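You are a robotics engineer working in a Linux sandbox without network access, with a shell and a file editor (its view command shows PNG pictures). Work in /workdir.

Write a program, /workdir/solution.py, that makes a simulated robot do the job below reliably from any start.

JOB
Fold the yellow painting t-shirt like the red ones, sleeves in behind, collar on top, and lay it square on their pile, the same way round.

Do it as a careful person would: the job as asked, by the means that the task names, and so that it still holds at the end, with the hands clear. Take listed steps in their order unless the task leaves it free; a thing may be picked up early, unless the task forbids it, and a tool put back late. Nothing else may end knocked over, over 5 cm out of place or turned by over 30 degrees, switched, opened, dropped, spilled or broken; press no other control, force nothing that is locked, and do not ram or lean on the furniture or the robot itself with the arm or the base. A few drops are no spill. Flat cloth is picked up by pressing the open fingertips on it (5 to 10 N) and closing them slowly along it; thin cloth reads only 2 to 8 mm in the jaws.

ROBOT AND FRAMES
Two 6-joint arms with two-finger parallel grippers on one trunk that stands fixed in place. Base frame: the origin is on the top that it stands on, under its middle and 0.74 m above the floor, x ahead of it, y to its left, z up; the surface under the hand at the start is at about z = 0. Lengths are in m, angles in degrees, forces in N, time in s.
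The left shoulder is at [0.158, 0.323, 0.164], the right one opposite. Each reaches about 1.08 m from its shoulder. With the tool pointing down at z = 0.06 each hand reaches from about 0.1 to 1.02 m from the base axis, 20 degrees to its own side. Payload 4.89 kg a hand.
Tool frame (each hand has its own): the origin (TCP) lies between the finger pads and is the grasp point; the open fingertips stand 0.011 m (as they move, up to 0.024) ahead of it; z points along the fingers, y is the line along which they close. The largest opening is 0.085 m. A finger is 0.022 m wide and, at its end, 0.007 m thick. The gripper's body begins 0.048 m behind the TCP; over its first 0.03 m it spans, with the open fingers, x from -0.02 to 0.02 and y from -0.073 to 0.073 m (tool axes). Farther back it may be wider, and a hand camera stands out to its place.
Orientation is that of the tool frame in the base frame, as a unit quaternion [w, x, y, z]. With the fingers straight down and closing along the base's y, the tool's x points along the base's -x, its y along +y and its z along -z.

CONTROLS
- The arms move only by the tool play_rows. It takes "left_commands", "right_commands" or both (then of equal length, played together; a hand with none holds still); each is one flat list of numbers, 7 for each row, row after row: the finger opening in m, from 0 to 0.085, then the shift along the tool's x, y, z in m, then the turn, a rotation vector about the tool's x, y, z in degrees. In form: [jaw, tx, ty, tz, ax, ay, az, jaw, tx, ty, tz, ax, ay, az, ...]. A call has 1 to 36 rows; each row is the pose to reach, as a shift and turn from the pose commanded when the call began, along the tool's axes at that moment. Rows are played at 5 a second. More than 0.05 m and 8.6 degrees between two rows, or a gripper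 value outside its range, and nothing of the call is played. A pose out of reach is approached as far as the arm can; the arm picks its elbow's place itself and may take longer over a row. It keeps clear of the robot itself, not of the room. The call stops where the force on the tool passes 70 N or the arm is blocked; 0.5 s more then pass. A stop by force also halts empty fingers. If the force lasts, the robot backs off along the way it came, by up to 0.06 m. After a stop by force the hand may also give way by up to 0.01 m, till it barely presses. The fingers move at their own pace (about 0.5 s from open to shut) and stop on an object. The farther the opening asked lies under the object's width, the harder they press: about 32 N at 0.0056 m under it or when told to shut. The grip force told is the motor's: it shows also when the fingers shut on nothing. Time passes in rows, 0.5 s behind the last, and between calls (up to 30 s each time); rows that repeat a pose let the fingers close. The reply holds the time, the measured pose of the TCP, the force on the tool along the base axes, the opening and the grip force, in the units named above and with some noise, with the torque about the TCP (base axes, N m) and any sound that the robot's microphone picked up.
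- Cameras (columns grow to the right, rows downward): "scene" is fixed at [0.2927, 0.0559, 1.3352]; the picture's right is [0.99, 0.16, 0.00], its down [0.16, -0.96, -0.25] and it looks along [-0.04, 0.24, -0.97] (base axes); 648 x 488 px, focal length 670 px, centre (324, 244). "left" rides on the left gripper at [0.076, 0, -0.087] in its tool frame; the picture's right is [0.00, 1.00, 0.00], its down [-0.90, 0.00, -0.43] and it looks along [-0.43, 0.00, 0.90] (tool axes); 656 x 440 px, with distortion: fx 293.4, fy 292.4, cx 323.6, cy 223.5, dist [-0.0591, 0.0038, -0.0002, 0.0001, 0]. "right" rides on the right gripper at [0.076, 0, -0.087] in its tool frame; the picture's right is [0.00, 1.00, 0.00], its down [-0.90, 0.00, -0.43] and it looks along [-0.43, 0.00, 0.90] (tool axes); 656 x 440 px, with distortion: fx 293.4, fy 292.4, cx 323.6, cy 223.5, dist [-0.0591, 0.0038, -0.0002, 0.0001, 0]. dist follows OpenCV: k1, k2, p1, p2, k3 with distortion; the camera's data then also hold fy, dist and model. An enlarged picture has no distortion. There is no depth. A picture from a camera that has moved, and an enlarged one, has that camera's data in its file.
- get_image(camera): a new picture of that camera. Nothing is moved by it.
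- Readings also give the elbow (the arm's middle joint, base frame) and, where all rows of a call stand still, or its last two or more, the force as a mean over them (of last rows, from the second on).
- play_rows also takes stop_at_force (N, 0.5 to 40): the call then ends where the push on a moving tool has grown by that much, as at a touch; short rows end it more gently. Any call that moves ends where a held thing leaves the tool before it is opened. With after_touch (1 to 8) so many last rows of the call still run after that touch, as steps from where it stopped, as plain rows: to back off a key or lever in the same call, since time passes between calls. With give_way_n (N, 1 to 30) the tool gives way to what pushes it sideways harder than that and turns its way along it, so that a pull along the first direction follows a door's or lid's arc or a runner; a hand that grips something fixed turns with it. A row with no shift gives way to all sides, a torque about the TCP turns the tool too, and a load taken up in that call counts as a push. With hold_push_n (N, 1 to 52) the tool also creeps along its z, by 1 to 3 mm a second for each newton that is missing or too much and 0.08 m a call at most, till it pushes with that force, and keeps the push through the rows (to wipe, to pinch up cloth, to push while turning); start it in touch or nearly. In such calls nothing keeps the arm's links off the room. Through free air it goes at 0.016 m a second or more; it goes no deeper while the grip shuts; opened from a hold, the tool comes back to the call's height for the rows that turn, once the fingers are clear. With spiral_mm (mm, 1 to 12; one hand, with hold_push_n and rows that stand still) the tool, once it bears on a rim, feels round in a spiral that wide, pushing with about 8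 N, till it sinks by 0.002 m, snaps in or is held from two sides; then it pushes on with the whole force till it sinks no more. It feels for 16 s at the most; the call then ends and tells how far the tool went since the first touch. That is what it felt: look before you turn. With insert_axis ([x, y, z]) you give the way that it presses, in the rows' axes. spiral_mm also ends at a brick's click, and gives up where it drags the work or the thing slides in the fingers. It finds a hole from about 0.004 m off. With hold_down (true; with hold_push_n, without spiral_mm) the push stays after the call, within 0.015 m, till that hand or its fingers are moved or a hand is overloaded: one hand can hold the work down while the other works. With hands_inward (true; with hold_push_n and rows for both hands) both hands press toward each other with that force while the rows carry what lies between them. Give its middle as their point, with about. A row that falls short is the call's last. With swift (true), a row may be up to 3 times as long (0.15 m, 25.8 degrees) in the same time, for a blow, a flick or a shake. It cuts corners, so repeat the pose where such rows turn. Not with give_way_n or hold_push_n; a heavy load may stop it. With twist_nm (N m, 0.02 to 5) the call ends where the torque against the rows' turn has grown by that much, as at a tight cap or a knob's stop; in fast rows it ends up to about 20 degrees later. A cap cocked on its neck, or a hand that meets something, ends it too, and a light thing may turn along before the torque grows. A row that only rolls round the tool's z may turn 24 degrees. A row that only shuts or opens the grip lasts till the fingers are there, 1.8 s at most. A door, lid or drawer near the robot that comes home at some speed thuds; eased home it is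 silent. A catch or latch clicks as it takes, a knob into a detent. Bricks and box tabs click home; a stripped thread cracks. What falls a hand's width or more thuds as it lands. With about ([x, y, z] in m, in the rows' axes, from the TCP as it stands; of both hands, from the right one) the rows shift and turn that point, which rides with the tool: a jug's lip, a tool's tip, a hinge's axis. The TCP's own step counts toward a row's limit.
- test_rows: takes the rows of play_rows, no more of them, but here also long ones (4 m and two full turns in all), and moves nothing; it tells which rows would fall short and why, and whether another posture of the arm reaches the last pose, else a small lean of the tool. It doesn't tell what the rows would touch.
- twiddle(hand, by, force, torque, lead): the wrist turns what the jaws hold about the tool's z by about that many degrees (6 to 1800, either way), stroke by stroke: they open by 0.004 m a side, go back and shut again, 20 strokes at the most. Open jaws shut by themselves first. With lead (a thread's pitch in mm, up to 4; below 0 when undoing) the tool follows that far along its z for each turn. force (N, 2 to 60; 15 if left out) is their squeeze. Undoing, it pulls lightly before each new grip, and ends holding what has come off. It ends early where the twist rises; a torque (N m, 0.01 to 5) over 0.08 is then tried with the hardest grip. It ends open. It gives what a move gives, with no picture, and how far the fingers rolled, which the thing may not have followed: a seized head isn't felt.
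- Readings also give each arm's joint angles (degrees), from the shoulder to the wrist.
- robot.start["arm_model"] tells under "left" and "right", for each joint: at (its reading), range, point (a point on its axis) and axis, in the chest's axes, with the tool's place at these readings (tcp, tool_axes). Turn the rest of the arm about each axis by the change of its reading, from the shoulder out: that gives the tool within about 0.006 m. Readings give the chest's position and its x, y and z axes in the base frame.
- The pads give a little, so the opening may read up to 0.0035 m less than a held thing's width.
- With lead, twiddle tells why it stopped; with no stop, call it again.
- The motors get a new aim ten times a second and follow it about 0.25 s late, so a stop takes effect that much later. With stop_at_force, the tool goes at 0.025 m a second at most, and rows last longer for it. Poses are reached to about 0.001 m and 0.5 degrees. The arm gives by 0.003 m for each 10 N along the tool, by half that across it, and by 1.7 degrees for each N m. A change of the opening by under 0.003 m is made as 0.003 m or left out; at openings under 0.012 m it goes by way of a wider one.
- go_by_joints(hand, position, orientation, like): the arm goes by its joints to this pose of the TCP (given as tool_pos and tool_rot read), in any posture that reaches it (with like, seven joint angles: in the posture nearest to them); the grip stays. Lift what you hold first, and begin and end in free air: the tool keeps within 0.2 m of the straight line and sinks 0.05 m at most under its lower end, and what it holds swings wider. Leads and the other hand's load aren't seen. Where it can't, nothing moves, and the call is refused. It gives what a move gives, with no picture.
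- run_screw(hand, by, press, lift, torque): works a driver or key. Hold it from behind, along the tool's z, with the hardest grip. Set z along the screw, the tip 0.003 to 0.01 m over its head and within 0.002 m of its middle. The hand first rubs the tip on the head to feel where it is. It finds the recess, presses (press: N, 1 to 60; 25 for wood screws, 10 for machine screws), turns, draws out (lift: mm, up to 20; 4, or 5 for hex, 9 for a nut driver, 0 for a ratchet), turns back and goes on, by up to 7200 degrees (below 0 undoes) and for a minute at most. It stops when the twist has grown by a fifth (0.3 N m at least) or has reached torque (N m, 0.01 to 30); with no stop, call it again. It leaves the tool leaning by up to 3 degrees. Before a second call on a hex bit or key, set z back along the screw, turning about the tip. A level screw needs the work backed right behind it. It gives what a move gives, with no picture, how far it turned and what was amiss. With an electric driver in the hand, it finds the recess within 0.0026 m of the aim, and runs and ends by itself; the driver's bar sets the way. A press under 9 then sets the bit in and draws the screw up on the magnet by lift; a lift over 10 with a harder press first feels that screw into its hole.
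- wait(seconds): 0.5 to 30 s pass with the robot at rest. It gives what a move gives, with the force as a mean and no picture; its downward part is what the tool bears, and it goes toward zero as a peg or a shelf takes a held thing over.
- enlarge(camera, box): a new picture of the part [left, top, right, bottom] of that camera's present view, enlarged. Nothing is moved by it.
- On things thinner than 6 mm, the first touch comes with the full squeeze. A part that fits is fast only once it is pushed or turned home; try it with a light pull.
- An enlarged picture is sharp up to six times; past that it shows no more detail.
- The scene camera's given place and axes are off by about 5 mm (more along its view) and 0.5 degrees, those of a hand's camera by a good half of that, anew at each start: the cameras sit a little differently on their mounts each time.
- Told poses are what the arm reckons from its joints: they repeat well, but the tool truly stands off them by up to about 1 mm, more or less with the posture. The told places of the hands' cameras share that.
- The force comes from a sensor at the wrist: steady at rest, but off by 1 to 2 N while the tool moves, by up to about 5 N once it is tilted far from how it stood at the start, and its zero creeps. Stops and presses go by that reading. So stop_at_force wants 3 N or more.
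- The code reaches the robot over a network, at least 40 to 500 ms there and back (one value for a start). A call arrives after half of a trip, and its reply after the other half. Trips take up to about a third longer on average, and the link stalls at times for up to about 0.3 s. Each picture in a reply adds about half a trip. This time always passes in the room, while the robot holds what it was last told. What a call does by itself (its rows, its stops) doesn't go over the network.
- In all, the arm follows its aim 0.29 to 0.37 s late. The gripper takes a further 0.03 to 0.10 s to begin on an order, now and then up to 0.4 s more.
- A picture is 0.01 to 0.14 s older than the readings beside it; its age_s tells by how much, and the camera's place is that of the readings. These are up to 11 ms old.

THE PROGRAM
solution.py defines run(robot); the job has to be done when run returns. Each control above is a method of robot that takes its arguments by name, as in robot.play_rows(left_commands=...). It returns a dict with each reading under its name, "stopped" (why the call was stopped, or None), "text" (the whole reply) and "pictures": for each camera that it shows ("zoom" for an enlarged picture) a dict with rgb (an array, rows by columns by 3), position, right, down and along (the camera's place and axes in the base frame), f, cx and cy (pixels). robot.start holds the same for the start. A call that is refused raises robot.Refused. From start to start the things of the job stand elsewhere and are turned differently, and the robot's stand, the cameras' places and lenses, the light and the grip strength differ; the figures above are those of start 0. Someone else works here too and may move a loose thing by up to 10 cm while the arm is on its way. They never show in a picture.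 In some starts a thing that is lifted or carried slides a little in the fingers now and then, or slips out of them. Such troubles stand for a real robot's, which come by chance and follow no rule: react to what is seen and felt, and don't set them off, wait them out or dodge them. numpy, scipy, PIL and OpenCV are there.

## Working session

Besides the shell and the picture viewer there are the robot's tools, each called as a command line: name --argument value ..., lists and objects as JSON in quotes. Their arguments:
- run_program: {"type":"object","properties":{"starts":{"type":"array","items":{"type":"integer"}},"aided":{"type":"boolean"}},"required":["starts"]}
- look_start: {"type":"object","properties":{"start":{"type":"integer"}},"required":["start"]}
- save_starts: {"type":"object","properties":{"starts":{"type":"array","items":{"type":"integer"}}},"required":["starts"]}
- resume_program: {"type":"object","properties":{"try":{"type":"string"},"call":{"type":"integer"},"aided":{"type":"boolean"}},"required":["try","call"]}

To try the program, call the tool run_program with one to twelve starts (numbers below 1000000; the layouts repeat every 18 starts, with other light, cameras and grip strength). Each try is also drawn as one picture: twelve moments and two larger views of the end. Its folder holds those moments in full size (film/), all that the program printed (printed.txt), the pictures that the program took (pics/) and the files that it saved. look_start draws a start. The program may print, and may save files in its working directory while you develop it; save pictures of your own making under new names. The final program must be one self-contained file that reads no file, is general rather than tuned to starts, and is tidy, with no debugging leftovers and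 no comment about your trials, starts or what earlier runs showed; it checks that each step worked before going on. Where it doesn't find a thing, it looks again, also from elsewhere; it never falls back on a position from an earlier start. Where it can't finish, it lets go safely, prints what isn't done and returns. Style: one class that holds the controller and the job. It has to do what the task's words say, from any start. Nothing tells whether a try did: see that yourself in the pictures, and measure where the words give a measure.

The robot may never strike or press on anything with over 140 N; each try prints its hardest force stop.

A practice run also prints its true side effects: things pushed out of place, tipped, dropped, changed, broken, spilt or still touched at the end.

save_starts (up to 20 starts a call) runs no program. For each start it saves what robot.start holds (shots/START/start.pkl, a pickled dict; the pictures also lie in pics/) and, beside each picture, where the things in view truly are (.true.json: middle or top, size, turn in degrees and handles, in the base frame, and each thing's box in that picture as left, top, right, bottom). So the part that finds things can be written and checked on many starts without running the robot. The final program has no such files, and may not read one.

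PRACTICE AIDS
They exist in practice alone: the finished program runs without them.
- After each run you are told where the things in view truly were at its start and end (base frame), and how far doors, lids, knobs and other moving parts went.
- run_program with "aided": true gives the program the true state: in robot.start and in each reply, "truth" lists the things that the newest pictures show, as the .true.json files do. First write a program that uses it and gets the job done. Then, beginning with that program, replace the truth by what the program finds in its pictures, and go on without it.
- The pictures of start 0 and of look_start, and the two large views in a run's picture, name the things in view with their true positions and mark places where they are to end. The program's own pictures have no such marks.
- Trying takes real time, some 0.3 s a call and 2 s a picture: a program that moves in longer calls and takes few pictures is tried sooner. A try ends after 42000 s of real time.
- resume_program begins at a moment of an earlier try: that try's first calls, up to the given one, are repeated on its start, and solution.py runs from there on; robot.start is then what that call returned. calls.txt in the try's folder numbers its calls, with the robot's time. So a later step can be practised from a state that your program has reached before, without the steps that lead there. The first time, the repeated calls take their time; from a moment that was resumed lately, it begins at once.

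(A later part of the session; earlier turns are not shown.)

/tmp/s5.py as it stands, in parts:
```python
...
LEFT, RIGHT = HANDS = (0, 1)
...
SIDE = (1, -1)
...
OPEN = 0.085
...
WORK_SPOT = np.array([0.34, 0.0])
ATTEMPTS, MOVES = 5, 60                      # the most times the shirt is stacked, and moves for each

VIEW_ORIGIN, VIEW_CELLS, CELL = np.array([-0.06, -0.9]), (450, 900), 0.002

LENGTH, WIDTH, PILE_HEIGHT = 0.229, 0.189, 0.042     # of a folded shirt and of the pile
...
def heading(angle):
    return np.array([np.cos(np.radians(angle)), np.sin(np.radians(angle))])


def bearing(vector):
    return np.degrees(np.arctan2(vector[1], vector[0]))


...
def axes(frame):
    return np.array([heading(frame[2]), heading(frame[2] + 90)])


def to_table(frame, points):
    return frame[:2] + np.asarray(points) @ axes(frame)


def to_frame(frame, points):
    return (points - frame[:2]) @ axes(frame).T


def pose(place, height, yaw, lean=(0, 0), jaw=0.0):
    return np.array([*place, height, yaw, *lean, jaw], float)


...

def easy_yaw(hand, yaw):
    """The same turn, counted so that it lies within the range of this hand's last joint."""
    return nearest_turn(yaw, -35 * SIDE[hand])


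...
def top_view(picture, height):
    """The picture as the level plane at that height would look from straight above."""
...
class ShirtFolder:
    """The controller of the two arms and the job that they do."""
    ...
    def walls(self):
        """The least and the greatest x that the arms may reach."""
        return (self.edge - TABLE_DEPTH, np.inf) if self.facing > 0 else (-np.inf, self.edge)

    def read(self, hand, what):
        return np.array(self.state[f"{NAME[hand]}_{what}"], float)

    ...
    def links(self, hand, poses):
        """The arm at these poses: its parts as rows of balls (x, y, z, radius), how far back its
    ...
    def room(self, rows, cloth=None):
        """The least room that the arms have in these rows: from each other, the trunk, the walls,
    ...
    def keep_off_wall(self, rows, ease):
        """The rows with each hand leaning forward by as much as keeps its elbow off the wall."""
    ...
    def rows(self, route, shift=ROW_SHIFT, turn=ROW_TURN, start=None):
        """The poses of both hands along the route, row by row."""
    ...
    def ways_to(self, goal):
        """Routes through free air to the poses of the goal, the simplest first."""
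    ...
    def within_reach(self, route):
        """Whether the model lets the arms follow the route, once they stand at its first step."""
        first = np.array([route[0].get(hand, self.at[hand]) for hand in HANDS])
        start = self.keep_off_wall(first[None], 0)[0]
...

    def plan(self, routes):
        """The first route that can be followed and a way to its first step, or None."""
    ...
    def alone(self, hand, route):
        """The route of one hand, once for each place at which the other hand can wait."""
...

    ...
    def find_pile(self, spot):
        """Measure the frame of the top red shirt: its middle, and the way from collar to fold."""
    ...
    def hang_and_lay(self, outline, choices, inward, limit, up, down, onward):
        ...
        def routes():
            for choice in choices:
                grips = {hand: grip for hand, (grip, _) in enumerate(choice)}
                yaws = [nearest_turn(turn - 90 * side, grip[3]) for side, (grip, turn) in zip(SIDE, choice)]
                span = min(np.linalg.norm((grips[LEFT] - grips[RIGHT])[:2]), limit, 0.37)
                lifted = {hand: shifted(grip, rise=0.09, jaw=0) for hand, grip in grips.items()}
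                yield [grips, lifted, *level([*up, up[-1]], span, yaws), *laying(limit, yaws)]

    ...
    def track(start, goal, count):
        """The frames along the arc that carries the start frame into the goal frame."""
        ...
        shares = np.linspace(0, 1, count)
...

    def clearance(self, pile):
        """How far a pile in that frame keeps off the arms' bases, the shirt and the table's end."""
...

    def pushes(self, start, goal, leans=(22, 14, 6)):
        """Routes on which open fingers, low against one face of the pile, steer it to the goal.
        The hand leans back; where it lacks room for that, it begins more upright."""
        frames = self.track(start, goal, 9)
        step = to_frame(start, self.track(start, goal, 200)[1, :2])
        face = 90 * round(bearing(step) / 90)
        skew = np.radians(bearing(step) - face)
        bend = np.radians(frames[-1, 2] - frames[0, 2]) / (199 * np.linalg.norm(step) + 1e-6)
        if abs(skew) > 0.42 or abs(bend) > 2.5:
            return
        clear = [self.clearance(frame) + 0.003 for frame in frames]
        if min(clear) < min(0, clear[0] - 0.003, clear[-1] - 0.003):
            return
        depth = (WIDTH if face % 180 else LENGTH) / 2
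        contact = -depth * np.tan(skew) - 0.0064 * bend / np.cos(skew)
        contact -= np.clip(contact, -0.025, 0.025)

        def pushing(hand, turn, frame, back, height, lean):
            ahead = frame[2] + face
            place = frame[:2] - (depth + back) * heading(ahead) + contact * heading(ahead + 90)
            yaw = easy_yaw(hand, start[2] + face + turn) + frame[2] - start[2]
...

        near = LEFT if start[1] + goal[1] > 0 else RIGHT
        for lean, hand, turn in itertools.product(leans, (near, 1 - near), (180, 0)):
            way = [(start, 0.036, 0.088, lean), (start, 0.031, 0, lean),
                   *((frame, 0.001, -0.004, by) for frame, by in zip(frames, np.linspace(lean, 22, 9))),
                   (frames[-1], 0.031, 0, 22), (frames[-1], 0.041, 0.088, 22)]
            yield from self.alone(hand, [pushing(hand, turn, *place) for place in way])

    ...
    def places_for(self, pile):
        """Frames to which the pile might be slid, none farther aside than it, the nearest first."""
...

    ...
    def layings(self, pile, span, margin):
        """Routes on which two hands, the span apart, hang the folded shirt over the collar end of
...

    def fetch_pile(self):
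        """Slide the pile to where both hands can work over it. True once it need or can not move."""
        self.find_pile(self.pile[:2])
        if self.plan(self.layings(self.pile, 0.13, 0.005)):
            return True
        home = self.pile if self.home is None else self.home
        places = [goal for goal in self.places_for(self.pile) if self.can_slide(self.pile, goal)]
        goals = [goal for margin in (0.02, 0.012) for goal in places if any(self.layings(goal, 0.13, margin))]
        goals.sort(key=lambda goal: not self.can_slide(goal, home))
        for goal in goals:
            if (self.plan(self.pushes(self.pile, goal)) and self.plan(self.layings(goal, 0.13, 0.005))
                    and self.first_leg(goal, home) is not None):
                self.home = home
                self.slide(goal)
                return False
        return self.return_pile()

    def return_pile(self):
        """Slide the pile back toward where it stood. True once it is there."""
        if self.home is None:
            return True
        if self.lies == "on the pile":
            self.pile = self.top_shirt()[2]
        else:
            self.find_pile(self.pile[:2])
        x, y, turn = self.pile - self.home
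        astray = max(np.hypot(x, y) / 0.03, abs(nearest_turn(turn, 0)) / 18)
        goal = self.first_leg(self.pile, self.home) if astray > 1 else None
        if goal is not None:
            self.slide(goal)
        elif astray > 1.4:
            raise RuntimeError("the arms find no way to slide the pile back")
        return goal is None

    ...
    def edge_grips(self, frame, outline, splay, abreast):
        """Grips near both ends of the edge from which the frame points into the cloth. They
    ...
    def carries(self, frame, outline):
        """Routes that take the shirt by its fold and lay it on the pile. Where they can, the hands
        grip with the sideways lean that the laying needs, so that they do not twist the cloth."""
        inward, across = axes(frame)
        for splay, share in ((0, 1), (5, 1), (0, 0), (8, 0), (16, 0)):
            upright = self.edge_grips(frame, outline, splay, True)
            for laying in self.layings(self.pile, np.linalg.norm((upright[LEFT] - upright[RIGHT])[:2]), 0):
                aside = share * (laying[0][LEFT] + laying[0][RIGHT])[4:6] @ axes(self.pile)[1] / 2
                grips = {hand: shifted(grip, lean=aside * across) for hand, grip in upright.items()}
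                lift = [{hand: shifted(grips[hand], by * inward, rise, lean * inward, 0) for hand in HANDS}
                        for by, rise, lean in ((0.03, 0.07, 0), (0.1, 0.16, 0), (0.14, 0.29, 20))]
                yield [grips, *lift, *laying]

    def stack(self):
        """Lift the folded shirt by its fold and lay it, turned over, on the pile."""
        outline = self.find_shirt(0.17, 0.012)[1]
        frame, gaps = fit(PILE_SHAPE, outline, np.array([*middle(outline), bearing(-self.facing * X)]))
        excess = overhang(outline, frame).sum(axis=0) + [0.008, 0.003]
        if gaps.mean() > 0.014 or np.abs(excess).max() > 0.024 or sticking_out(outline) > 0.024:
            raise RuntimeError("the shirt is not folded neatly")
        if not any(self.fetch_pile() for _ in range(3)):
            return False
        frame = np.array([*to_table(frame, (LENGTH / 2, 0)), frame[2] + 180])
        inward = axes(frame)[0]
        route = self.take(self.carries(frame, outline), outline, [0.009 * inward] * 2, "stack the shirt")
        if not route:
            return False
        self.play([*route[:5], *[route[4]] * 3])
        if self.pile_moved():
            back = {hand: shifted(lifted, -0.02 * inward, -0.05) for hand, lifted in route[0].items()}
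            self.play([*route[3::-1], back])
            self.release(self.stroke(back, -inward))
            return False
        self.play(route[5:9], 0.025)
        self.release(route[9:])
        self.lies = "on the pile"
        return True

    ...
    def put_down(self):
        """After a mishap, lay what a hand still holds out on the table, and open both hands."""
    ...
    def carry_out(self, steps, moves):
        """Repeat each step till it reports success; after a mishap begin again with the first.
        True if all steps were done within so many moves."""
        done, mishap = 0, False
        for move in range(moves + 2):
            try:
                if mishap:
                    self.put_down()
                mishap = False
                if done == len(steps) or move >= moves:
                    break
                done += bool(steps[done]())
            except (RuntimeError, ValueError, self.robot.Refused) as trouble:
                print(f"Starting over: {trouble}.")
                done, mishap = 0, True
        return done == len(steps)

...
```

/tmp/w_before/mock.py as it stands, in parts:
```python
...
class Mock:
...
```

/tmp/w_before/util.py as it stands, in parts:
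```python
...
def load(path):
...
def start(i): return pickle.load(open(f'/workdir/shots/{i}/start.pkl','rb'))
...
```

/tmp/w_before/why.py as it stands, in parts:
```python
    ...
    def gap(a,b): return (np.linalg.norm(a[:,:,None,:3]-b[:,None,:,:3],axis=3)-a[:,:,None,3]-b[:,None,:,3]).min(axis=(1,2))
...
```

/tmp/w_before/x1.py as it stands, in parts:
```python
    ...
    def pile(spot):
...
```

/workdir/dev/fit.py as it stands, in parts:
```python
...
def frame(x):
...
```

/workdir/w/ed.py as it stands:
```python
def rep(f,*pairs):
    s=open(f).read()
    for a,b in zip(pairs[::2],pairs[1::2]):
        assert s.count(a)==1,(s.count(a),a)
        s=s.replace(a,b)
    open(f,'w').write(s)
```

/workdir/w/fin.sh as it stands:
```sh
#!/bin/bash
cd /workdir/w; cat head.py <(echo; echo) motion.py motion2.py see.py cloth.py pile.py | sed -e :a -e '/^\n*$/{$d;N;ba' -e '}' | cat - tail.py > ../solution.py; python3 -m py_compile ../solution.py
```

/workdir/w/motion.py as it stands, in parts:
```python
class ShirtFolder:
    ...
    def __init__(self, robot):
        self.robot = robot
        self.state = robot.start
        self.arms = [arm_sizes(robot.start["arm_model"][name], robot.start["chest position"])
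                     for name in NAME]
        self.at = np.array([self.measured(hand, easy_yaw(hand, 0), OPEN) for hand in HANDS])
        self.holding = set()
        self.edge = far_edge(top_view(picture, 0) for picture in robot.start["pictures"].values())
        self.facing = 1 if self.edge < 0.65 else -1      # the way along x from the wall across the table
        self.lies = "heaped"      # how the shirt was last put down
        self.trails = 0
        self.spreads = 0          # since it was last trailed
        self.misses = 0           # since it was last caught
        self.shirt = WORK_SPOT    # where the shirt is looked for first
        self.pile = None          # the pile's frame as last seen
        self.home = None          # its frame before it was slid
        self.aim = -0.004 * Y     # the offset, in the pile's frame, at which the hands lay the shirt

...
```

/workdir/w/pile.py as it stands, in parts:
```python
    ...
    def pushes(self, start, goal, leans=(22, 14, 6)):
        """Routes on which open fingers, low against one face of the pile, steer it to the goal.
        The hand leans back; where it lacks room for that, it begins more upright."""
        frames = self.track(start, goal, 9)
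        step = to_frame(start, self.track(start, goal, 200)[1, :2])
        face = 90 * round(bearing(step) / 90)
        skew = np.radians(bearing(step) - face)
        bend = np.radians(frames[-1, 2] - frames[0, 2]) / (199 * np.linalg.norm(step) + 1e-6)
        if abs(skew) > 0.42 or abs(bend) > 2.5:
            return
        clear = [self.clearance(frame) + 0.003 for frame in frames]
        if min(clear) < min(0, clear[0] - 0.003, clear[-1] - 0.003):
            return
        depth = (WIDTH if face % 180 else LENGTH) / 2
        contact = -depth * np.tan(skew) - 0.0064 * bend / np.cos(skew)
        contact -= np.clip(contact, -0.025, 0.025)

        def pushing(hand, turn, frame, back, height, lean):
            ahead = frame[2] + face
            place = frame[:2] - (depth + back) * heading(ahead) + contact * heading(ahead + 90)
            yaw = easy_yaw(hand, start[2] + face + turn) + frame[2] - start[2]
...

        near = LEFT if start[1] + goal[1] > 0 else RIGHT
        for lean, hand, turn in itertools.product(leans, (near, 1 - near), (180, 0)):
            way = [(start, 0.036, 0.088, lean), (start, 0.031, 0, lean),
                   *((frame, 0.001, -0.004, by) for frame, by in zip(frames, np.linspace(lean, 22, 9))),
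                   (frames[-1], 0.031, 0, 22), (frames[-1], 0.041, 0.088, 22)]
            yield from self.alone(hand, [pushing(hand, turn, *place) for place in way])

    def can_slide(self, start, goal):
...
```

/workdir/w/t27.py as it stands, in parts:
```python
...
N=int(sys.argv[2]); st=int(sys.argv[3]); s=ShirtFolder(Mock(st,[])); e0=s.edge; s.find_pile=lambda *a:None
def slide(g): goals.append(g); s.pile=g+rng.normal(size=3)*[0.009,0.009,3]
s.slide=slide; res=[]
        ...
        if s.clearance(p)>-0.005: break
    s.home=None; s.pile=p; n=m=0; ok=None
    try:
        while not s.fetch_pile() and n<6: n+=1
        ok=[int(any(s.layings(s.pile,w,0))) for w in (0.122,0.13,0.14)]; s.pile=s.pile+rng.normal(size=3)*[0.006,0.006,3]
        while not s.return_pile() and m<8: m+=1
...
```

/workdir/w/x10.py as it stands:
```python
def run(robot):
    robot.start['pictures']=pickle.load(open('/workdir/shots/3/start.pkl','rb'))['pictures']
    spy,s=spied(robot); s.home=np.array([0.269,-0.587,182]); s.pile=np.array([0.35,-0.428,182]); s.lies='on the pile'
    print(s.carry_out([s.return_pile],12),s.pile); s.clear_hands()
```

```bash
cat /tmp/a.txt; echo; cat /tmp/b.txt
```

```text
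1 0.728 [  0.334  -0.671 211.405] 1 2 [0, 1, 1] [array([  0.53 ,  -0.551, 199.405])] 30s
9 0.732 [  0.254  -0.579 199.427] 0 0 [0, 0, 0] [] 7s
10 0.728 [  0.236  -0.562 203.922] 0 0 [0, 0, 0] [] 6s
14 0.732 [  0.263  -0.559 205.208] 0 0 [0, 0, 0] [] 7s
26 0.728 [  0.248  -0.686 194.9  ] 1 1 [0, 0, 0] [array([  0.5  ,  -0.326, 230.9  ])] 11s
35 0.723 [  0.22   -0.609 208.583] 0 0 [0, 0, 0] [] 9s
45 0.729 [  0.283  -0.547 201.818] 0 0 [0, 0, 0] [] 5s
1/1 1!2 1/1 1/1 1/1 1/1 1/1 1/1 1/1 0!0 0!0 1/1 2/1 1/1 0!0 1/1 1/1 1/1 1/1 2/1 1/1 1/1 2/1 1/1 1/1 1/2 1!1 1/1 1/1 1/1 1/1 1/1 2/1 1/1 1/2 0!0 1/1 1/2 1/1 1/1 1/1 1/1 1/1 3/1 1/1 0!0 1/1 1/1 1/2 1/2 1/1 1/1 1/1 1/1 1/2 1/1 1/2 1/1 1/1 1/1

8 0.576 [ 0.324  0.586 25.893] 1 1 [0, 1, 1] [array([ 0.35 ,  0.506, 25.893])] 8s
54 0.520 [  0.284   0.541 -28.972] 0 0 [0, 0, 0] [] 0s
91 0.575 [ 0.409  0.481 23.44 ] 0 0 [0, 1, 1] [] 0s
101 0.575 [ 0.418  0.496 33.122] 1 X [1, 1, 1] [array([ 0.35 ,  0.456, 33.122])] 42s
126 0.525 [  0.281   0.626 -26.387] 1 5 [1, 1, 1] [array([  0.35 ,   0.546, -26.387])] 1s
0/0 1/1 0/0 0/0 0/0 0/0 3/1 0/0 1!1 1/1 0/0 0/0 1/1 0/0 0/0 0/0 1/1 0/0 0/0 0/0 0/0 0/0 1/2 1/1 0/0 0/0 1/1 1/1 0/0 0/0 0/0 0/0 0/0 0/0 0/0 1/1 0/0 1/2 0/0 1/1 0/0 1/1 0/0 1/1 1/1 1/1 1/1 0/0 0/0 0/0 1/1 0/0 0/0 1/1 0!0 0/0 0/0 0/0 0/0 1/1 2/1 0/0 1/1 0/0 1/1 0/0 1/1 0/0 0/0 0/0 1/1 0/0 0/0 1/3 0/0 1/1 0/0 0/0 0/0 0/0 1/2 0/0 0/0 0/0 0/0 2/1 0/0 0/0 1/1 0/0 0/0 0!0 0/0 0/0 0/0 0/0 0/0 1/3 0/0 1/1 0/0 1/X 0/0 1/3 0/0 0/0 1/1 0/0 0/0 0/0 0/0 1/1 1/1 1/2 0/0 1/1 0/0 0/0 0/0 0/0 0/0 0/0 0/0 0/0 1/1 0/0 1/5 0/0 0/0 1/1 0/0 0/0 1/1 0/0 0/0 1/1 1/1 0/0 1/1 1/1 0/0 0/0 0/0 1/1 0/0 1/1 0/0 2/1 0/0 0/0
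```

```bash
cd /workdir/w; cat > t28.py <<'E'
from h1 import *
from mock import Mock
import collections
np.set_printoptions(suppress=True,precision=3,linewidth=200)
for st,e,p in ((7,0.732,[0.254,-0.579,199.4]),(7,0.728,[0.236,-0.562,203.9]),(7,0.732,[0.263,-0.559,205.2]),(7,0.723,[0.22,-0.609,208.6]),(7,0.729,[0.283,-0.547,201.8]),(0,0.52,[0.284,0.541,-29]),(7,0.72,[0.258,-0.588,182.4])):
    s=ShirtFolder(Mock(st,[])); s.edge=e; p=np.array(p); print(p,'clear %.3f'%s.clearance(p))
    def rm(route):
        first = np.array([route[0].get(hand, s.at[hand]) for hand in HANDS]); return s.room(s.rows(route, 0.07, 20, s.keep_off_wall(first[None], 0)[0]))
    F=collections.defaultdict(list)
    for g in s.places_for(p):
        if any(s.pushes(p,g)):
            face=90*round(bearing(to_frame(p, s.track(p, g, 200)[1, :2]))/90)%360
            F[face].append([max(map(rm,list(s.pushes(p,g,[l]))[::3])) for l in (6,14,22,32,42)]+[any(s.layings(g,0.13,0.012))])
    for f,L in F.items(): L=np.array(L); print('   face',f,len(L),L.max(0),(L[:,:5]>=0).sum(0),'layable',L[:,5].sum(),((L[:,:5]>=0)*L[:,5:]).sum(0),flush=True)
E
OMP_NUM_THREADS=1 timeout 570 python t28.py
```

```text
[  0.254  -0.579 199.4  ] clear 0.011
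   face 180 166 [-0.004 -0.001  0.005  0.01   0.014  1.   ] [ 0  0  3 34 39] layable 58.0 [0. 0. 0. 0. 1.]
[  0.236  -0.562 203.9  ] clear -0.003
   face 180 127 [-0.016 -0.012 -0.004  0.012  0.01   1.   ] [ 0  0  0 31 36] layable 29.0 [0. 0. 0. 0. 0.]
[  0.263  -0.559 205.2  ] clear 0.008
   face 180 174 [0.002 0.002 0.002 0.01  0.014 1.   ] [ 1  2  3 36 38] layable 69.0 [0. 0. 0. 0. 0.]
[  0.22   -0.609 208.6  ] clear 0.038
   face 180 240 [0.017 0.018 0.018 0.016 0.014 1.   ] [90 96 96 97 95] layable 56.0 [1. 1. 0. 0. 0.]
[  0.283  -0.547 201.8  ] clear 0.006
   face 180 132 [-0.01  -0.01  -0.01  -0.005 -0.006  1.   ] [0 0 0 0 0] layable 58.0 [0. 0. 0. 0. 0.]
[  0.284   0.541 -29.   ] clear 0.012
   face 0 4 [-0.011 -0.004 -0.003 -0.003 -0.003  1.   ] [0 0 0 0 0] layable 3.0 [0. 0. 0. 0. 0.]
[  0.258  -0.588 182.4  ] clear 0.002
   face 180 87 [-0.022 -0.023 -0.022 -0.022 -0.022  1.   ] [0 0 0 0 0] layable 29.0 [0. 0. 0. 0. 0.]
```

```bash
cd /workdir/w; cat why.py | head -30; cat > t29.py <<'E'
from h1 import *
from mock import Mock
import collections
np.set_printoptions(suppress=True,precision=3,linewidth=200)
def why(self,rows):
    arms = [self.links(hand, rows[:, hand]) for hand in HANDS]
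    for h,a in enumerate(arms):
        if not a['reaches'].all(): return -1,'reach%d'%h,np.argmin(a['reaches'])/len(rows)
        if a['rear'].min()<=self.walls[0]: return -1,'rear%d'%h,0
    moving = [np.concatenate([arm["arm"], arm["wrist"], arm["hand"]], axis=1) for arm in arms]
    L={'arms':self.gap(*moving) - 0.005}
    for hand, arm in enumerate(arms):
        x, y, z, radius = moving[hand].T
        for n,v in zip('trunk wall table wrist-root hand-root other'.split(),[np.hypot(x, y) - radius - 0.05, self.walls[1] - x - radius, z - radius + 0.02,self.gap(arm["wrist"], arm["root"][:, 3:]) - 0.044,self.gap(arm["hand"], arm["root"]) - 0.04,self.gap(moving[1 - hand], arm["root"]) - 0.035]): L[n+str(hand)]=v if v.ndim==1 else v.min(0)
    k=min(L,key=lambda k:L[k].min()); return L[k].min(),k,L[k].argmin()/len(rows)
for st,e,p in ((7,0.732,[0.254,-0.579,199.4]),(7,0.729,[0.283,-0.547,201.8]),(0,0.52,[0.284,0.541,-29]),(7,0.72,[0.258,-0.588,182.4]),(7,0.726,[0.269,-0.588,182])):
    s=ShirtFolder(Mock(st,[])); s.edge=e; p=np.array(p); print(p,'clear %.3f'%s.clearance(p))
    def rm(route):
        first = np.array([route[0].get(hand, s.at[hand]) for hand in HANDS]); return why(s,s.rows(route, 0.07, 20, s.keep_off_wall(first[None], 0)[0]))
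    for l in (22,40):
      F=collections.defaultdict(list)
      for g in s.places_for(p):
        for i,r in enumerate(list(s.pushes(p,g,[l]))[2::3]):
            v,k,at=rm(r); F[i,k].append((v,at))
      print('  ',l,*['%d:%s n%d %.3f at%.1f |'%(*k,len(L),max(L)[0],max(L)[1]) for k,L in sorted(F.items())])
E
OMP_NUM_THREADS=1 timeout 570 python t29.py
```

```text
import numpy as np
def why(s,rows,cloth=None):
    arms=[s.links(h,rows[:,h]) for h in (0,1)]; P={}
    def gap(a,b): return (np.linalg.norm(a[:,:,None,:3]-b[:,None,:,:3],axis=3)-a[:,:,None,3]-b[:,None,:,3]).min(axis=(1,2))
    mv=[np.concatenate([a['arm'],a['wrist'],a['hand']],axis=1) for a in arms]; P['arms']=gap(*mv)-0.005
    for h,a in enumerate(arms):
        x,y,z,r=mv[h].T; n='LR'[h]
        P[n+'reach']=np.where(a['reaches'],1,-1.); P[n+'rear']=np.where(a['rear']>s.walls[0],1,-1.); P[n+'post']=(np.hypot(x,y)-r-0.05).min(0); P[n+'front']=(s.walls[1]-x-r).min(0); P[n+'table']=(z-r+0.02).min(0)
        P[n+'wrist-root']=gap(a['wrist'],a['root'][:,3:])-0.044; P[n+'hand-root']=gap(a['hand'],a['root'])-0.04; P[n+'root-other']=gap(mv[1-h],a['root'])-0.035
        if cloth is not None: P[n+'cloth']=gap(np.concatenate([a['root'],a['arm'],a['wrist']],axis=1),cloth)
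    return [(k,round(v.min(),3),'%d/%d'%(v.argmin(),len(v)),rows[v.argmin(),:,:6].round(2).tolist()) for k,v in P.items() if v.min()<0]
def whyroute(s,route):
    first=np.array([route[0].get(h,s.at[h]) for h in (0,1)]); return why(s,s.rows(route,0.07,20,s.keep_off_wall(first[None],0)[0]))
[  0.254  -0.579 199.4  ] clear 0.011
   22 0:reach1 n166 -1.000 at0.0 | 1:reach1 n84 -1.000 at0.7 | 1:wrist-root1 n82 0.005 at0.3 | 2:reach0 n166 -1.000 at0.0 | 3:reach0 n166 -1.000 at0.0 |
   40 0:reach1 n166 -1.000 at0.0 | 1:hand-root1 n29 0.006 at0.0 | 1:reach1 n87 -1.000 at0.7 | 1:wrist-root1 n50 0.014 at0.5 | 2:reach0 n166 -1.000 at0.0 | 3:reach0 n166 -1.000 at0.0 |
[  0.283  -0.547 201.8  ] clear 0.006
   22 0:reach1 n132 -1.000 at0.0 | 1:hand-root1 n2 -0.027 at0.1 | 1:reach1 n95 -1.000 at0.7 | 1:wrist-root1 n35 -0.010 at0.7 | 2:reach0 n132 -1.000 at0.0 | 3:reach0 n132 -1.000 at0.0 |
   40 0:reach1 n132 -1.000 at0.0 | 1:hand-root1 n34 -0.006 at0.0 | 1:reach1 n88 -1.000 at0.7 | 1:wrist-root1 n10 -0.009 at0.5 | 2:reach0 n132 -1.000 at0.0 | 3:reach0 n132 -1.000 at0.0 |
[  0.284   0.541 -29.   ] clear 0.012
   22 0:reach0 n4 -1.000 at0.0 | 1:reach0 n2 -1.000 at0.7 | 1:wrist-root0 n2 -0.003 at0.7 | 2:reach1 n4 -1.000 at0.0 | 3:reach1 n4 -1.000 at0.0 |
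   40 0:reach0 n4 -1.000 at0.0 | 1:reach0 n2 -1.000 at0.7 | 1:wrist-root0 n2 -0.003 at0.7 | 2:reach1 n4 -1.000 at0.0 | 3:reach1 n4 -1.000 at0.0 |
[  0.258  -0.588 182.4  ] clear 0.002
   22 0:reach1 n87 -1.000 at0.0 | 1:reach1 n85 -1.000 at0.3 | 1:wrist-root1 n2 -0.022 at0.4 | 2:reach0 n87 -1.000 at0.0 | 3:reach0 n87 -1.000 at0.0 |
   40 0:reach1 n87 -1.000 at0.0 | 1:hand-root1 n3 -0.023 at0.0 | 1:reach1 n83 -1.000 at0.4 | 1:wrist-root1 n1 -0.022 at0.5 | 2:reach0 n87 -1.000 at0.0 | 3:reach0 n87 -1.000 at0.0 |
[  0.269  -0.588 182.   ] clear 0.010
   22 0:hand-root1 n2 0.011 at0.7 | 0:reach1 n86 -1.000 at0.0 | 0:table1 n21 0.018 at0.2 | 0:wrist-root1 n10 0.018 at0.7 | 1:reach1 n119 -1.000 at0.2 | 2:reach0 n119 -1.000 at0.0 | 3:reach0 n119 -1.000 at0.0 |
   40 0:hand-root1 n2 0.011 at0.7 | 0:reach1 n86 -1.000 at0.0 | 0:table1 n24 0.014 at0.2 | 0:wrist-root1 n7 0.010 at0.7 | 1:hand-root1 n1 -0.041 at0.0 | 1:reach1 n118 -1.000 at0.5 | 2:reach0 n119 -1.000 at0.0 | 3:reach0 n119 -1.000 at0.0 |
```

```bash
cd /workdir/w; python - <<'E'
import pickle
m=pickle.load(open('/workdir/shots/3/start.pkl','rb'))['arm_model']; print(m['left']['range'],m['right']['range'])
from ed import rep
rep('pile.py','''        def pushing(hand, turn, frame, back, height, lean):''','''        def pushing(yaw, frame, back, height, lean):''',
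'''            yaw = easy_yaw(hand, start[2] + face + turn) + frame[2] - start[2]
            return pose(place, height, yaw, -lean * heading(ahead), OPEN)''','''            return pose(place, height, yaw + frame[2] - start[2], -lean * heading(ahead), OPEN)''',
'''        for lean, hand, turn in itertools.product(leans, (near, 1 - near), (180, 0)):
''','''        for lean, hand, winding, turn in itertools.product(leans, (near, 1 - near), (0, 360), (180, 0)):
            yaw = easy_yaw(hand, start[2] + face + turn) + SIDE[hand] * winding
''','''            yield from self.alone(hand, [pushing(hand, turn, *place) for place in way])
''','''            route = [pushing(yaw, *place) for place in way]
            if self.links(hand, np.array(route))["reaches"].all():
                yield from self.alone(hand, route)
''')
E
./fin.sh; sed -i 's/max(map(rm,list(s.pushes(p,g,\[l\]))\[::3\]))/max(map(rm,list(s.pushes(p,g,[l]))[::3]),default=-1)/' t28.py; OMP_NUM_THREADS=1 timeout 570 python t28.py
```

```text
[[-170.0, 170.0], [-95.0, 112.0], [0.0, 0.0], [2.0, 164.0], [-66.0, 273.0], [-170.0, 170.0], [-175.0, 175.0]] [[-170.0, 170.0], [-95.0, 112.0], [0.0, 0.0], [2.0, 164.0], [-66.0, 273.0], [-170.0, 170.0], [-175.0, 175.0]]
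[  0.254  -0.579 199.4  ] clear 0.011
   face 180 83 [-0.004 -0.001  0.005  0.01   0.014  1.   ] [ 0  0  3 34 39] layable 11.0 [0. 0. 0. 0. 1.]
[  0.236  -0.562 203.9  ] clear -0.003
   face 180 75 [-0.016 -0.012 -0.004  0.012  0.01   1.   ] [ 0  0  0 31 36] layable 4.0 [0. 0. 0. 0. 0.]
[  0.263  -0.559 205.2  ] clear 0.008
   face 180 77 [0.002 0.002 0.002 0.01  0.014 1.   ] [ 1  2  3 36 38] layable 8.0 [0. 0. 0. 0. 0.]
[  0.22   -0.609 208.6  ] clear 0.038
   face 180 149 [0.017 0.018 0.018 0.016 0.014 1.   ] [90 96 96 97 95] layable 9.0 [1. 1. 0. 0. 0.]
[  0.283  -0.547 201.8  ] clear 0.006
   face 180 37 [-0.01  -0.01  -0.01  -0.005 -0.006  1.   ] [0 0 0 0 0] layable 2.0 [0. 0. 0. 0. 0.]
[  0.284   0.541 -29.   ] clear 0.012
   face 0 2 [-0.011 -0.004 -0.003 -0.003 -0.003  1.   ] [0 0 0 0 0] layable 1.0 [0. 0. 0. 0. 0.]
[  0.258  -0.588 182.4  ] clear 0.002
   face 180 2 [-0.022 -0.023 -0.022 -0.022 -0.022  0.   ] [0 0 0 0 0] layable 0.0 [0. 0. 0. 0. 0.]
```

```bash
cd /workdir/w; cat > t30.py <<'E'
from h1 import *
ims=[]
for p,b in [('/workdir/runs/044_start245/pics/141_right',(0.06,-0.42))]+[(q[:-4],(0.06,-0.42)) for q in sorted(glob.glob('/workdir/runs/034_start183/pics/*right.png'))[1:2]]+[(sorted(glob.glob('/workdir/runs/044_start239/pics/*left.png'))[-1][:-4],(0.06,0.42))]:
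  for z in (0,0.05):
    v=top_view(load(p),z); im=cv2.resize(np.clip(v*1.3,0,255).astype(np.uint8)[:,:,::-1],None,fx=2,fy=2); px=lambda p:tuple(int(round(a)) for a in (2*(np.array(p)-VIEW_ORIGIN)/CELL+0.5)[::-1])
    for r in (75,95,110): cv2.circle(im,px(b),r,(0,255,0),1)
    ims.append(cv2.getRectSubPix(im,(480,400),px(np.array(b)+[0.08,0]))[::-1,::-1])
cv2.imwrite('/tmp/m.png',np.vstack([np.hstack(ims[0::2]),np.hstack(ims[1::2])]))
E
python t30.py
```

```text
(no output)
```

View /tmp/m.png

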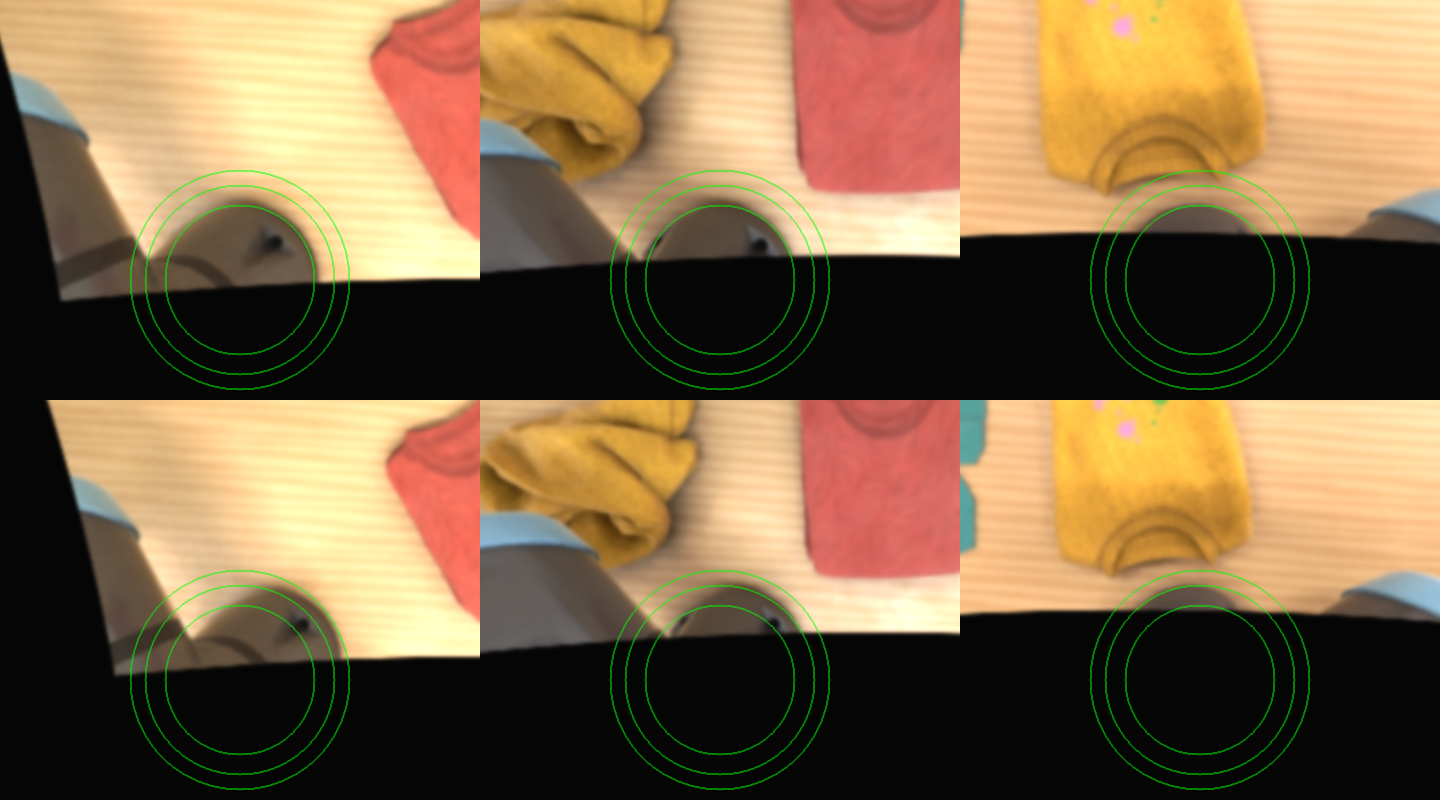

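```bash
cd /workdir/w; python - <<'E'
s=open('pile.py').read()
a=s.index('    def pushes('); b=s.index('    def slide(')
s=s[:a]+'''    def pushes(self, start, goal, ample=False):
        """Routes on which open fingers, low against one face of the pile, steer it to the goal. Unless
        ample room is asked for, they may pass closer to things and begin with another lean."""
        leans, slack = ((22,), 0.003) if ample else ((22, 14, 6, 32), 0.018)
        frames = self.track(start, goal, 9)
        step = to_frame(start, self.track(start, goal, 200)[1, :2])
        face = 90 * round(bearing(step) / 90)
        skew = np.radians(bearing(step) - face)
        bend = np.radians(frames[-1, 2] - frames[0, 2]) / (199 * np.linalg.norm(step) + 1e-6)
        if abs(skew) > 0.42 or abs(bend) > 2.5:
            return
        clear = [self.clearance(frame) for frame in frames]
        if min(clear) + slack < min(0, clear[0], clear[-1]):
            return
        depth = (WIDTH if face % 180 else LENGTH) / 2
        contact = -depth * np.tan(skew) - 0.0064 * bend / np.cos(skew)
        contact -= np.clip(contact, -0.025, 0.025)

        def pushing(yaw, frame, back, height, lean):
            ahead = frame[2] + face
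            place = frame[:2] - (depth + back) * heading(ahead) + contact * heading(ahead + 90)
            return pose(place, height, yaw + frame[2] - start[2], -lean * heading(ahead), OPEN)

        near = LEFT if start[1] + goal[1] > 0 else RIGHT
        for lean, hand, turn in itertools.product(leans, (near, 1 - near), (180, 0)):
            way = [(start, 0.036, 0.088, lean), (start, 0.031, 0, lean),
                   *((frame, 0.001, -0.004, by) for frame, by in zip(frames, np.linspace(lean, 22, 9))),
                   (frames[-1], 0.031, 0, 22), (frames[-1], 0.041, 0.088, 22)]
            route = [pushing(easy_yaw(hand, start[2] + face + turn), *place) for place in way]
            if self.links(hand, np.array(route))["reaches"].all():
                yield from self.alone(hand, route)

    def can_slide(self, start, goal, ample=False):
        return any(map(self.within_reach, self.pushes(start, goal, ample)))

    def places_for(self, pile):
        """Frames to which the pile might be slid, none farther aside than it, the nearest first."""
        grid = itertools.product(np.arange(0.32, 0.54, 0.03), np.arange(0, 0.37, 0.04), range(-36, 37, 12))
        frames = [np.array([x, pile[1] - np.sign(pile[1]) * y, pile[2] + turn]) for x, y, turn in grid]
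        return sorted((frame for frame in frames if self.clearance(frame) > 0),
                      key=lambda frame: np.linalg.norm((frame - pile) * [1, 1, 0.004]))

    def first_leg(self, start, goals_from):
        """Where to slide the pile first so that two pushes at most get it to a goal, or None."""
        halts = (halt for ample in (True, False) for halt in self.places_for(self.home)
                 if np.linalg.norm((halt - start)[:2]) > 0.04 and self.can_slide(start, halt, ample)
                 and any(True for _ in goals_from(halt)) and self.plan(self.pushes(start, halt)))
        return next(itertools.chain(goals_from(start), halts), None)

    def home_places(self, start):
        """The frames about the pile's home that one push reaches from the start."""
        goals = [self.home + (x, 0, turn) for turn in (0, 8, -8, 15, -15) for x in (0, 0.018, -0.018)]
        goals.sort(key=lambda goal: not self.can_slide(start, goal, True))
        return (goal for goal in goals if self.plan(self.pushes(start, goal)))

    def work_places(self, start, span):
        """The frames that one push reaches from the start, in which two hands, the span apart, can
        work over the pile, and from which it can be slid home."""
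        for ample in (True, False):
            places = [goal for goal in self.places_for(start) if self.can_slide(start, goal, ample)]
            goals = [goal for margin in (0.02, 0.012) for goal in places
                     if any(self.layings(goal, span, margin))]
            goals.sort(key=lambda goal: not self.can_slide(goal, self.home, True))
            yield from (goal for goal in goals
                        if self.plan(self.pushes(start, goal)) and self.plan(self.layings(goal, span, 0.005))
                        and self.first_leg(goal, self.home_places) is not None)

'''+s[b:]
a=s.index('    def fetch_pile('); b=s.index('    def return_pile(')
s=s[:a]+'''    def fetch_pile(self, span):
        """Slide the pile to where both hands can work over it. True once it need or can not move."""
        self.find_pile(self.pile[:2])
        if self.plan(self.layings(self.pile, span, 0.005)):
            return True
        self.home = self.pile if self.home is None else self.home
        goal = self.first_leg(self.pile, lambda start: self.work_places(start, span))
        if goal is None:
            return self.return_pile()
        self.slide(goal)
        return False

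'''+s[b:]
open('pile.py','w').write(s)
from ed import rep
rep('pile.py','self.first_leg(self.pile, self.home) if','self.first_leg(self.pile, self.home_places) if',
'''        if not any(self.fetch_pile() for _ in range(3)):
            return False
        frame = np.array([*to_table(frame, (LENGTH / 2, 0)), frame[2] + 180])
        inward = axes(frame)[0]
''','''        frame = np.array([*to_table(frame, (LENGTH / 2, 0)), frame[2] + 180])
        inward, span = axes(frame)[0], span_of(self.edge_grips(frame, outline, 0, True))
        if not any(self.fetch_pile(min(span, 0.13)) for _ in range(3)):
            return False
''','np.linalg.norm((upright[LEFT] - upright[RIGHT])[:2])','span_of(upright)',
'''        done, mishap = 0, False
        for move in range(moves + 2):
            try:
                if mishap:
                    self.put_down()
                mishap = False
                if done == len(steps) or move >= moves:
                    break
                done += bool(steps[done]())
''','''        done, mishaps = 0, 0
        for move in range(moves + 2):
            try:
                if mishaps:
                    self.put_down()
                if done == len(steps) or move >= moves or mishaps >= MISHAPS:
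                    break
                done, mishaps = done + bool(steps[done]()), 0
''','done, mishap = 0, True','done, mishaps = 0, mishaps + 1')
rep('cloth.py','min(np.linalg.norm((grips[LEFT] - grips[RIGHT])[:2]), limit, 0.37)','min(span_of(grips), limit, 0.37)')
rep('head.py','''def easy_yaw(''','''def span_of(step):
    return np.linalg.norm((step[LEFT] - step[RIGHT])[:2])


def easy_yaw(''','''and moves for each
''','''and moves for each
MISHAPS = 10                                 # the most in a row
''')
E
./fin.sh; sed -i 's/s.fetch_pile()/s.fetch_pile(0.13)/' t25.py t27.py t18.py t12.py; sed -i 's/for w in (0.122,0.13,0.14)/for w in (0.13,0.135,0.145)/' t27.py
export OMP_NUM_THREADS=1 OPENBLAS_NUM_THREADS=1; cp ../solution.py /tmp/s5.py; (timeout 570 python t27.py /tmp/s5.py 60 7 9 10 14 26 35 45 > /tmp/a.txt 2>&1 & (timeout 200 python t27.py /tmp/s5.py 150 0 54 101 126; timeout 360 python t25.py /tmp/s5.py 30 0.015 3 ) > /tmp/b.txt 2>&1; wait); cat /tmp/a.txt; echo; cat /tmp/b.txt
```

```text
10 0.728 [  0.236  -0.562 203.922] 0 0 [0, 0, 0] [] 127s
14 0.732 [  0.263  -0.559 205.208] 0 0 [0, 0, 0] [] 132s
26 0.728 [  0.248  -0.686 194.9  ] 1 1 [0, 0, 1] [array([  0.5  ,  -0.326, 230.9  ])] 10s
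45 0.729 [  0.283  -0.547 201.818] 0 0 [0, 0, 0] [] 8s
2/1 0!0 0!0 1!1 1/2 0!0

54 0.520 [  0.284   0.541 -28.972] 0 0 [0, 0, 0] [] 1s
126 0.525 [  0.281   0.626 -26.387] 1 5 [1, 1, 1] [array([  0.35 ,   0.546, -26.387])] 2s
0!0 1/3 1/5
3 [0.269, -0.588] -178.0  1/3 1/1 1/2 1/2 1/1 1/1 1/1 1/1 1/1 1/1 1/1 1/2 1/3 1/1 1/2 1/1 1/1 1/4 1/1 1/1 1/1 1/5 1/1 1/1 1/1 1/1 1/1 1/3 1/1 1/2 6.8s
```

```bash
cd /workdir/w; cat > t31.py <<'E'
from h1 import *
from mock import Mock
import why
np.set_printoptions(suppress=True,precision=3,linewidth=200)
s=ShirtFolder(Mock(7,[])); s.edge=0.732; p=np.array([0.263,-0.559,205.2]); s.home=p
H=[h for h in s.places_for(p) if s.can_slide(p,h)]; print(len(H))
for h in H[::5]:
    P=[g for g in s.places_for(h) if s.can_slide(h,g)]; Gs=[g for g in P if any(s.layings(g,0.13,0.012))]
    print(h,bool(s.plan(s.pushes(p,h))),len(P),len(Gs),[(g,bool(s.plan(s.pushes(h,g))),s.first_leg(g,s.home_places)) for g in Gs[:2]],flush=True)
    r=next(r for r in s.pushes(p,h) if s.within_reach(r)); print('    ',[why.why(s,s.rows(w,0.07,20))[:1] for w in list(s.ways_to(r[0]))[:1]])
E
OMP_NUM_THREADS=1 timeout 570 python t31.py
```

```text
36
[  0.35   -0.519 217.2  ] False 56 9 [(array([  0.5  ,  -0.399, 217.2  ]), True, array([  0.263,  -0.559, 205.2  ])), (array([  0.53 ,  -0.439, 217.2  ]), True, array([  0.263,  -0.559, 205.2  ]))]
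     [[('Rhand-root', np.float64(-0.012), '6/9', [[0.44, 0.36, 0.21, -61.25, 0.0, 0.0], [0.16, -0.61, 0.16, 22.06, -25.34, -11.91]])]]
[  0.41   -0.479 229.2  ] False 55 7 [(array([  0.5  ,  -0.399, 217.2  ]), True, array([  0.263,  -0.559, 205.2  ])), (array([  0.53 ,  -0.399, 217.2  ]), True, array([  0.263,  -0.559, 205.2  ]))]
     [[('Rhand-root', np.float64(-0.012), '6/9', [[0.44, 0.36, 0.21, -61.25, 0.0, 0.0], [0.16, -0.61, 0.16, 22.06, -25.34, -11.91]])]]
[  0.44   -0.439 229.2  ] False 44 5 [(array([  0.53 ,  -0.399, 217.2  ]), True, array([  0.263,  -0.559, 205.2  ])), (array([  0.53 ,  -0.359, 217.2  ]), True, array([  0.263,  -0.559, 205.2  ]))]
     [[('Rhand-root', np.float64(-0.012), '6/9', [[0.44, 0.36, 0.21, -61.25, 0.0, 0.0], [0.16, -0.61, 0.16, 22.06, -25.34, -11.91]])]]
[  0.5    -0.439 229.2  ] False 53 1 [(array([  0.47 ,  -0.359, 217.2  ]), True, array([  0.263,  -0.559, 205.2  ]))]
     [[('Rhand-root', np.float64(-0.012), '6/9', [[0.44, 0.36, 0.21, -61.25, 0.0, 0.0], [0.16, -0.61, 0.16, 22.06, -25.34, -11.91]])]]
[  0.5    -0.399 229.2  ] False 32 2 [(array([  0.53 ,  -0.319, 229.2  ]), True, array([  0.263,  -0.559, 205.2  ])), (array([  0.47 ,  -0.319, 217.2  ]), True, array([  0.263,  -0.559, 205.2  ]))]
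     [[('Rhand-root', np.float64(-0.012), '6/9', [[0.44, 0.36, 0.21, -61.25, 0.0, 0.0], [0.16, -0.61, 0.16, 22.06, -25.34, -11.91]])]]
[  0.41   -0.319 241.2  ] True 4 0 []
     [[]]
[  0.44   -0.319 241.2  ] True 4 0 []
     [[('Rhand-root', np.float64(-0.001), '6/9', [[0.44, 0.36, 0.21, -61.25, 0.0, 0.0], [0.16, -0.62, 0.16, 22.06, -25.34, -11.91]])]]
[  0.53   -0.319 241.2  ] False 8 0 []
     [[('Rhand-root', np.float64(-0.012), '6/9', [[0.44, 0.36, 0.21, -61.25, 0.0, 0.0], [0.16, -0.61, 0.16, 22.06, -25.34, -11.91]])]]
```

```bash
cd /workdir/w; python - <<'E'
from ed import rep
rep('pile.py','(start, 0.036, 0.088, lean)','(start, 0.036, 0.088, min(lean, 22))','self.fetch_pile(min(span, 0.13))','self.fetch_pile(span)',
'''        for splay, share in ((0, 1), (5, 1), (0, 0), (8, 0), (16, 0)):
''','''        ways = (0, 1), (5, 1), (0, 0), (8, 0), (16, 0)
        for margin, (splay, share) in itertools.product((0, 0.005), ways):
''','span_of(upright), 0)','span_of(upright), margin)')
E
./fin.sh; sed -i 's/int(any(s.layings(s.pile,w,0)))/int(any(s.layings(s.pile,w,0)) or any(s.layings(s.pile,w,0.005)))/; s/for w in (0.13,0.135,0.145)/for w in (span,)*3/; s/s.fetch_pile(0.13)/s.fetch_pile(span)/; s/    s.home=None; s.pile=p;/    span=0.122+0.02*(k*0.618%1); s.home=None; s.pile=p;/' t27.py
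export OMP_NUM_THREADS=1 OPENBLAS_NUM_THREADS=1; cp ../solution.py /tmp/s5.py; (python t27.py /tmp/s5.py 100 7  > /tmp/a.txt 2>&1 &  python t27.py /tmp/s5.py 400 0  > /tmp/b.txt 2>&1; wait); cat /tmp/a.txt; echo; cat /tmp/b.txt | cut -c1-300
```

```text
Still running in the background as job /tmp/bash_jobs.1000/77b3392408b4 (pid 9541).
```

```bash
sleep 400; cat /tmp/a.txt; echo; cat /tmp/b.txt | cut -c1-300
```

```text
10 0.728 [  0.236  -0.562 203.922] 0 0 [0, 0, 0] [] 94s
45 0.729 [  0.283  -0.547 201.818] 0 0 [0, 0, 0] [] 7s
75 0.733 [  0.31   -0.515 211.31 ] 0 0 [0, 0, 0] [] 10s
2/1 1/2 1/1 1/1 1/1 1/1 1/1 1/1 1/1 2/1 0!0 1/1 2/1 1/1 1/1 1/1 1/1 1/1 1/1 2/1 1/1 1/1 1/1 1/1 1/1 1/2 1/1 1/1 1/1 1/1 1/1 1/1 2/1 1/1 1/2 1/2 1/1 1/2 1/1 1/1 1/1 1/1 1/1 3/1 1/1 0!0 1/1 1/1 1/2 1/2 1/1 1/1 1/1 1/1 1/2 1/1 1/2 1/1 1/1 1/1 1/1 1/2 1/1 1/1 1/1 1/1 2/3 1/1 1/1 1/1 1/1 1/1 1/1 1/1 1/2 0!0 1/1 1/1 2/2 1/1 1/2 1/1 1/1 1/1 1/2 1/1 1/1 1/1 1/1 1/1 1/1 1/1 1/1 1/1 1/1 1/1 1/1 1/1 1/1 1/1

54 0.520 [  0.284   0.541 -28.972] 0 0 [0, 0, 0] [] 1s
126 0.525 [  0.281   0.626 -26.387] 1 5 [1, 1, 1] [array([  0.35 ,   0.546, -26.387])] 1s
168 0.518 [  0.286   0.523 -27.832] 0 0 [0, 0, 0] [] 1s
210 0.522 [  0.341   0.55  -33.911] 1 X [1, 1, 1] [array([  0.32 ,   0.35 , -21.911])] 28s
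333 0.524 [ 0.364  0.589 32.983] 1 4 [1, 1, 1] [array([0.38 , 0.389, 8.983])] 2s
```

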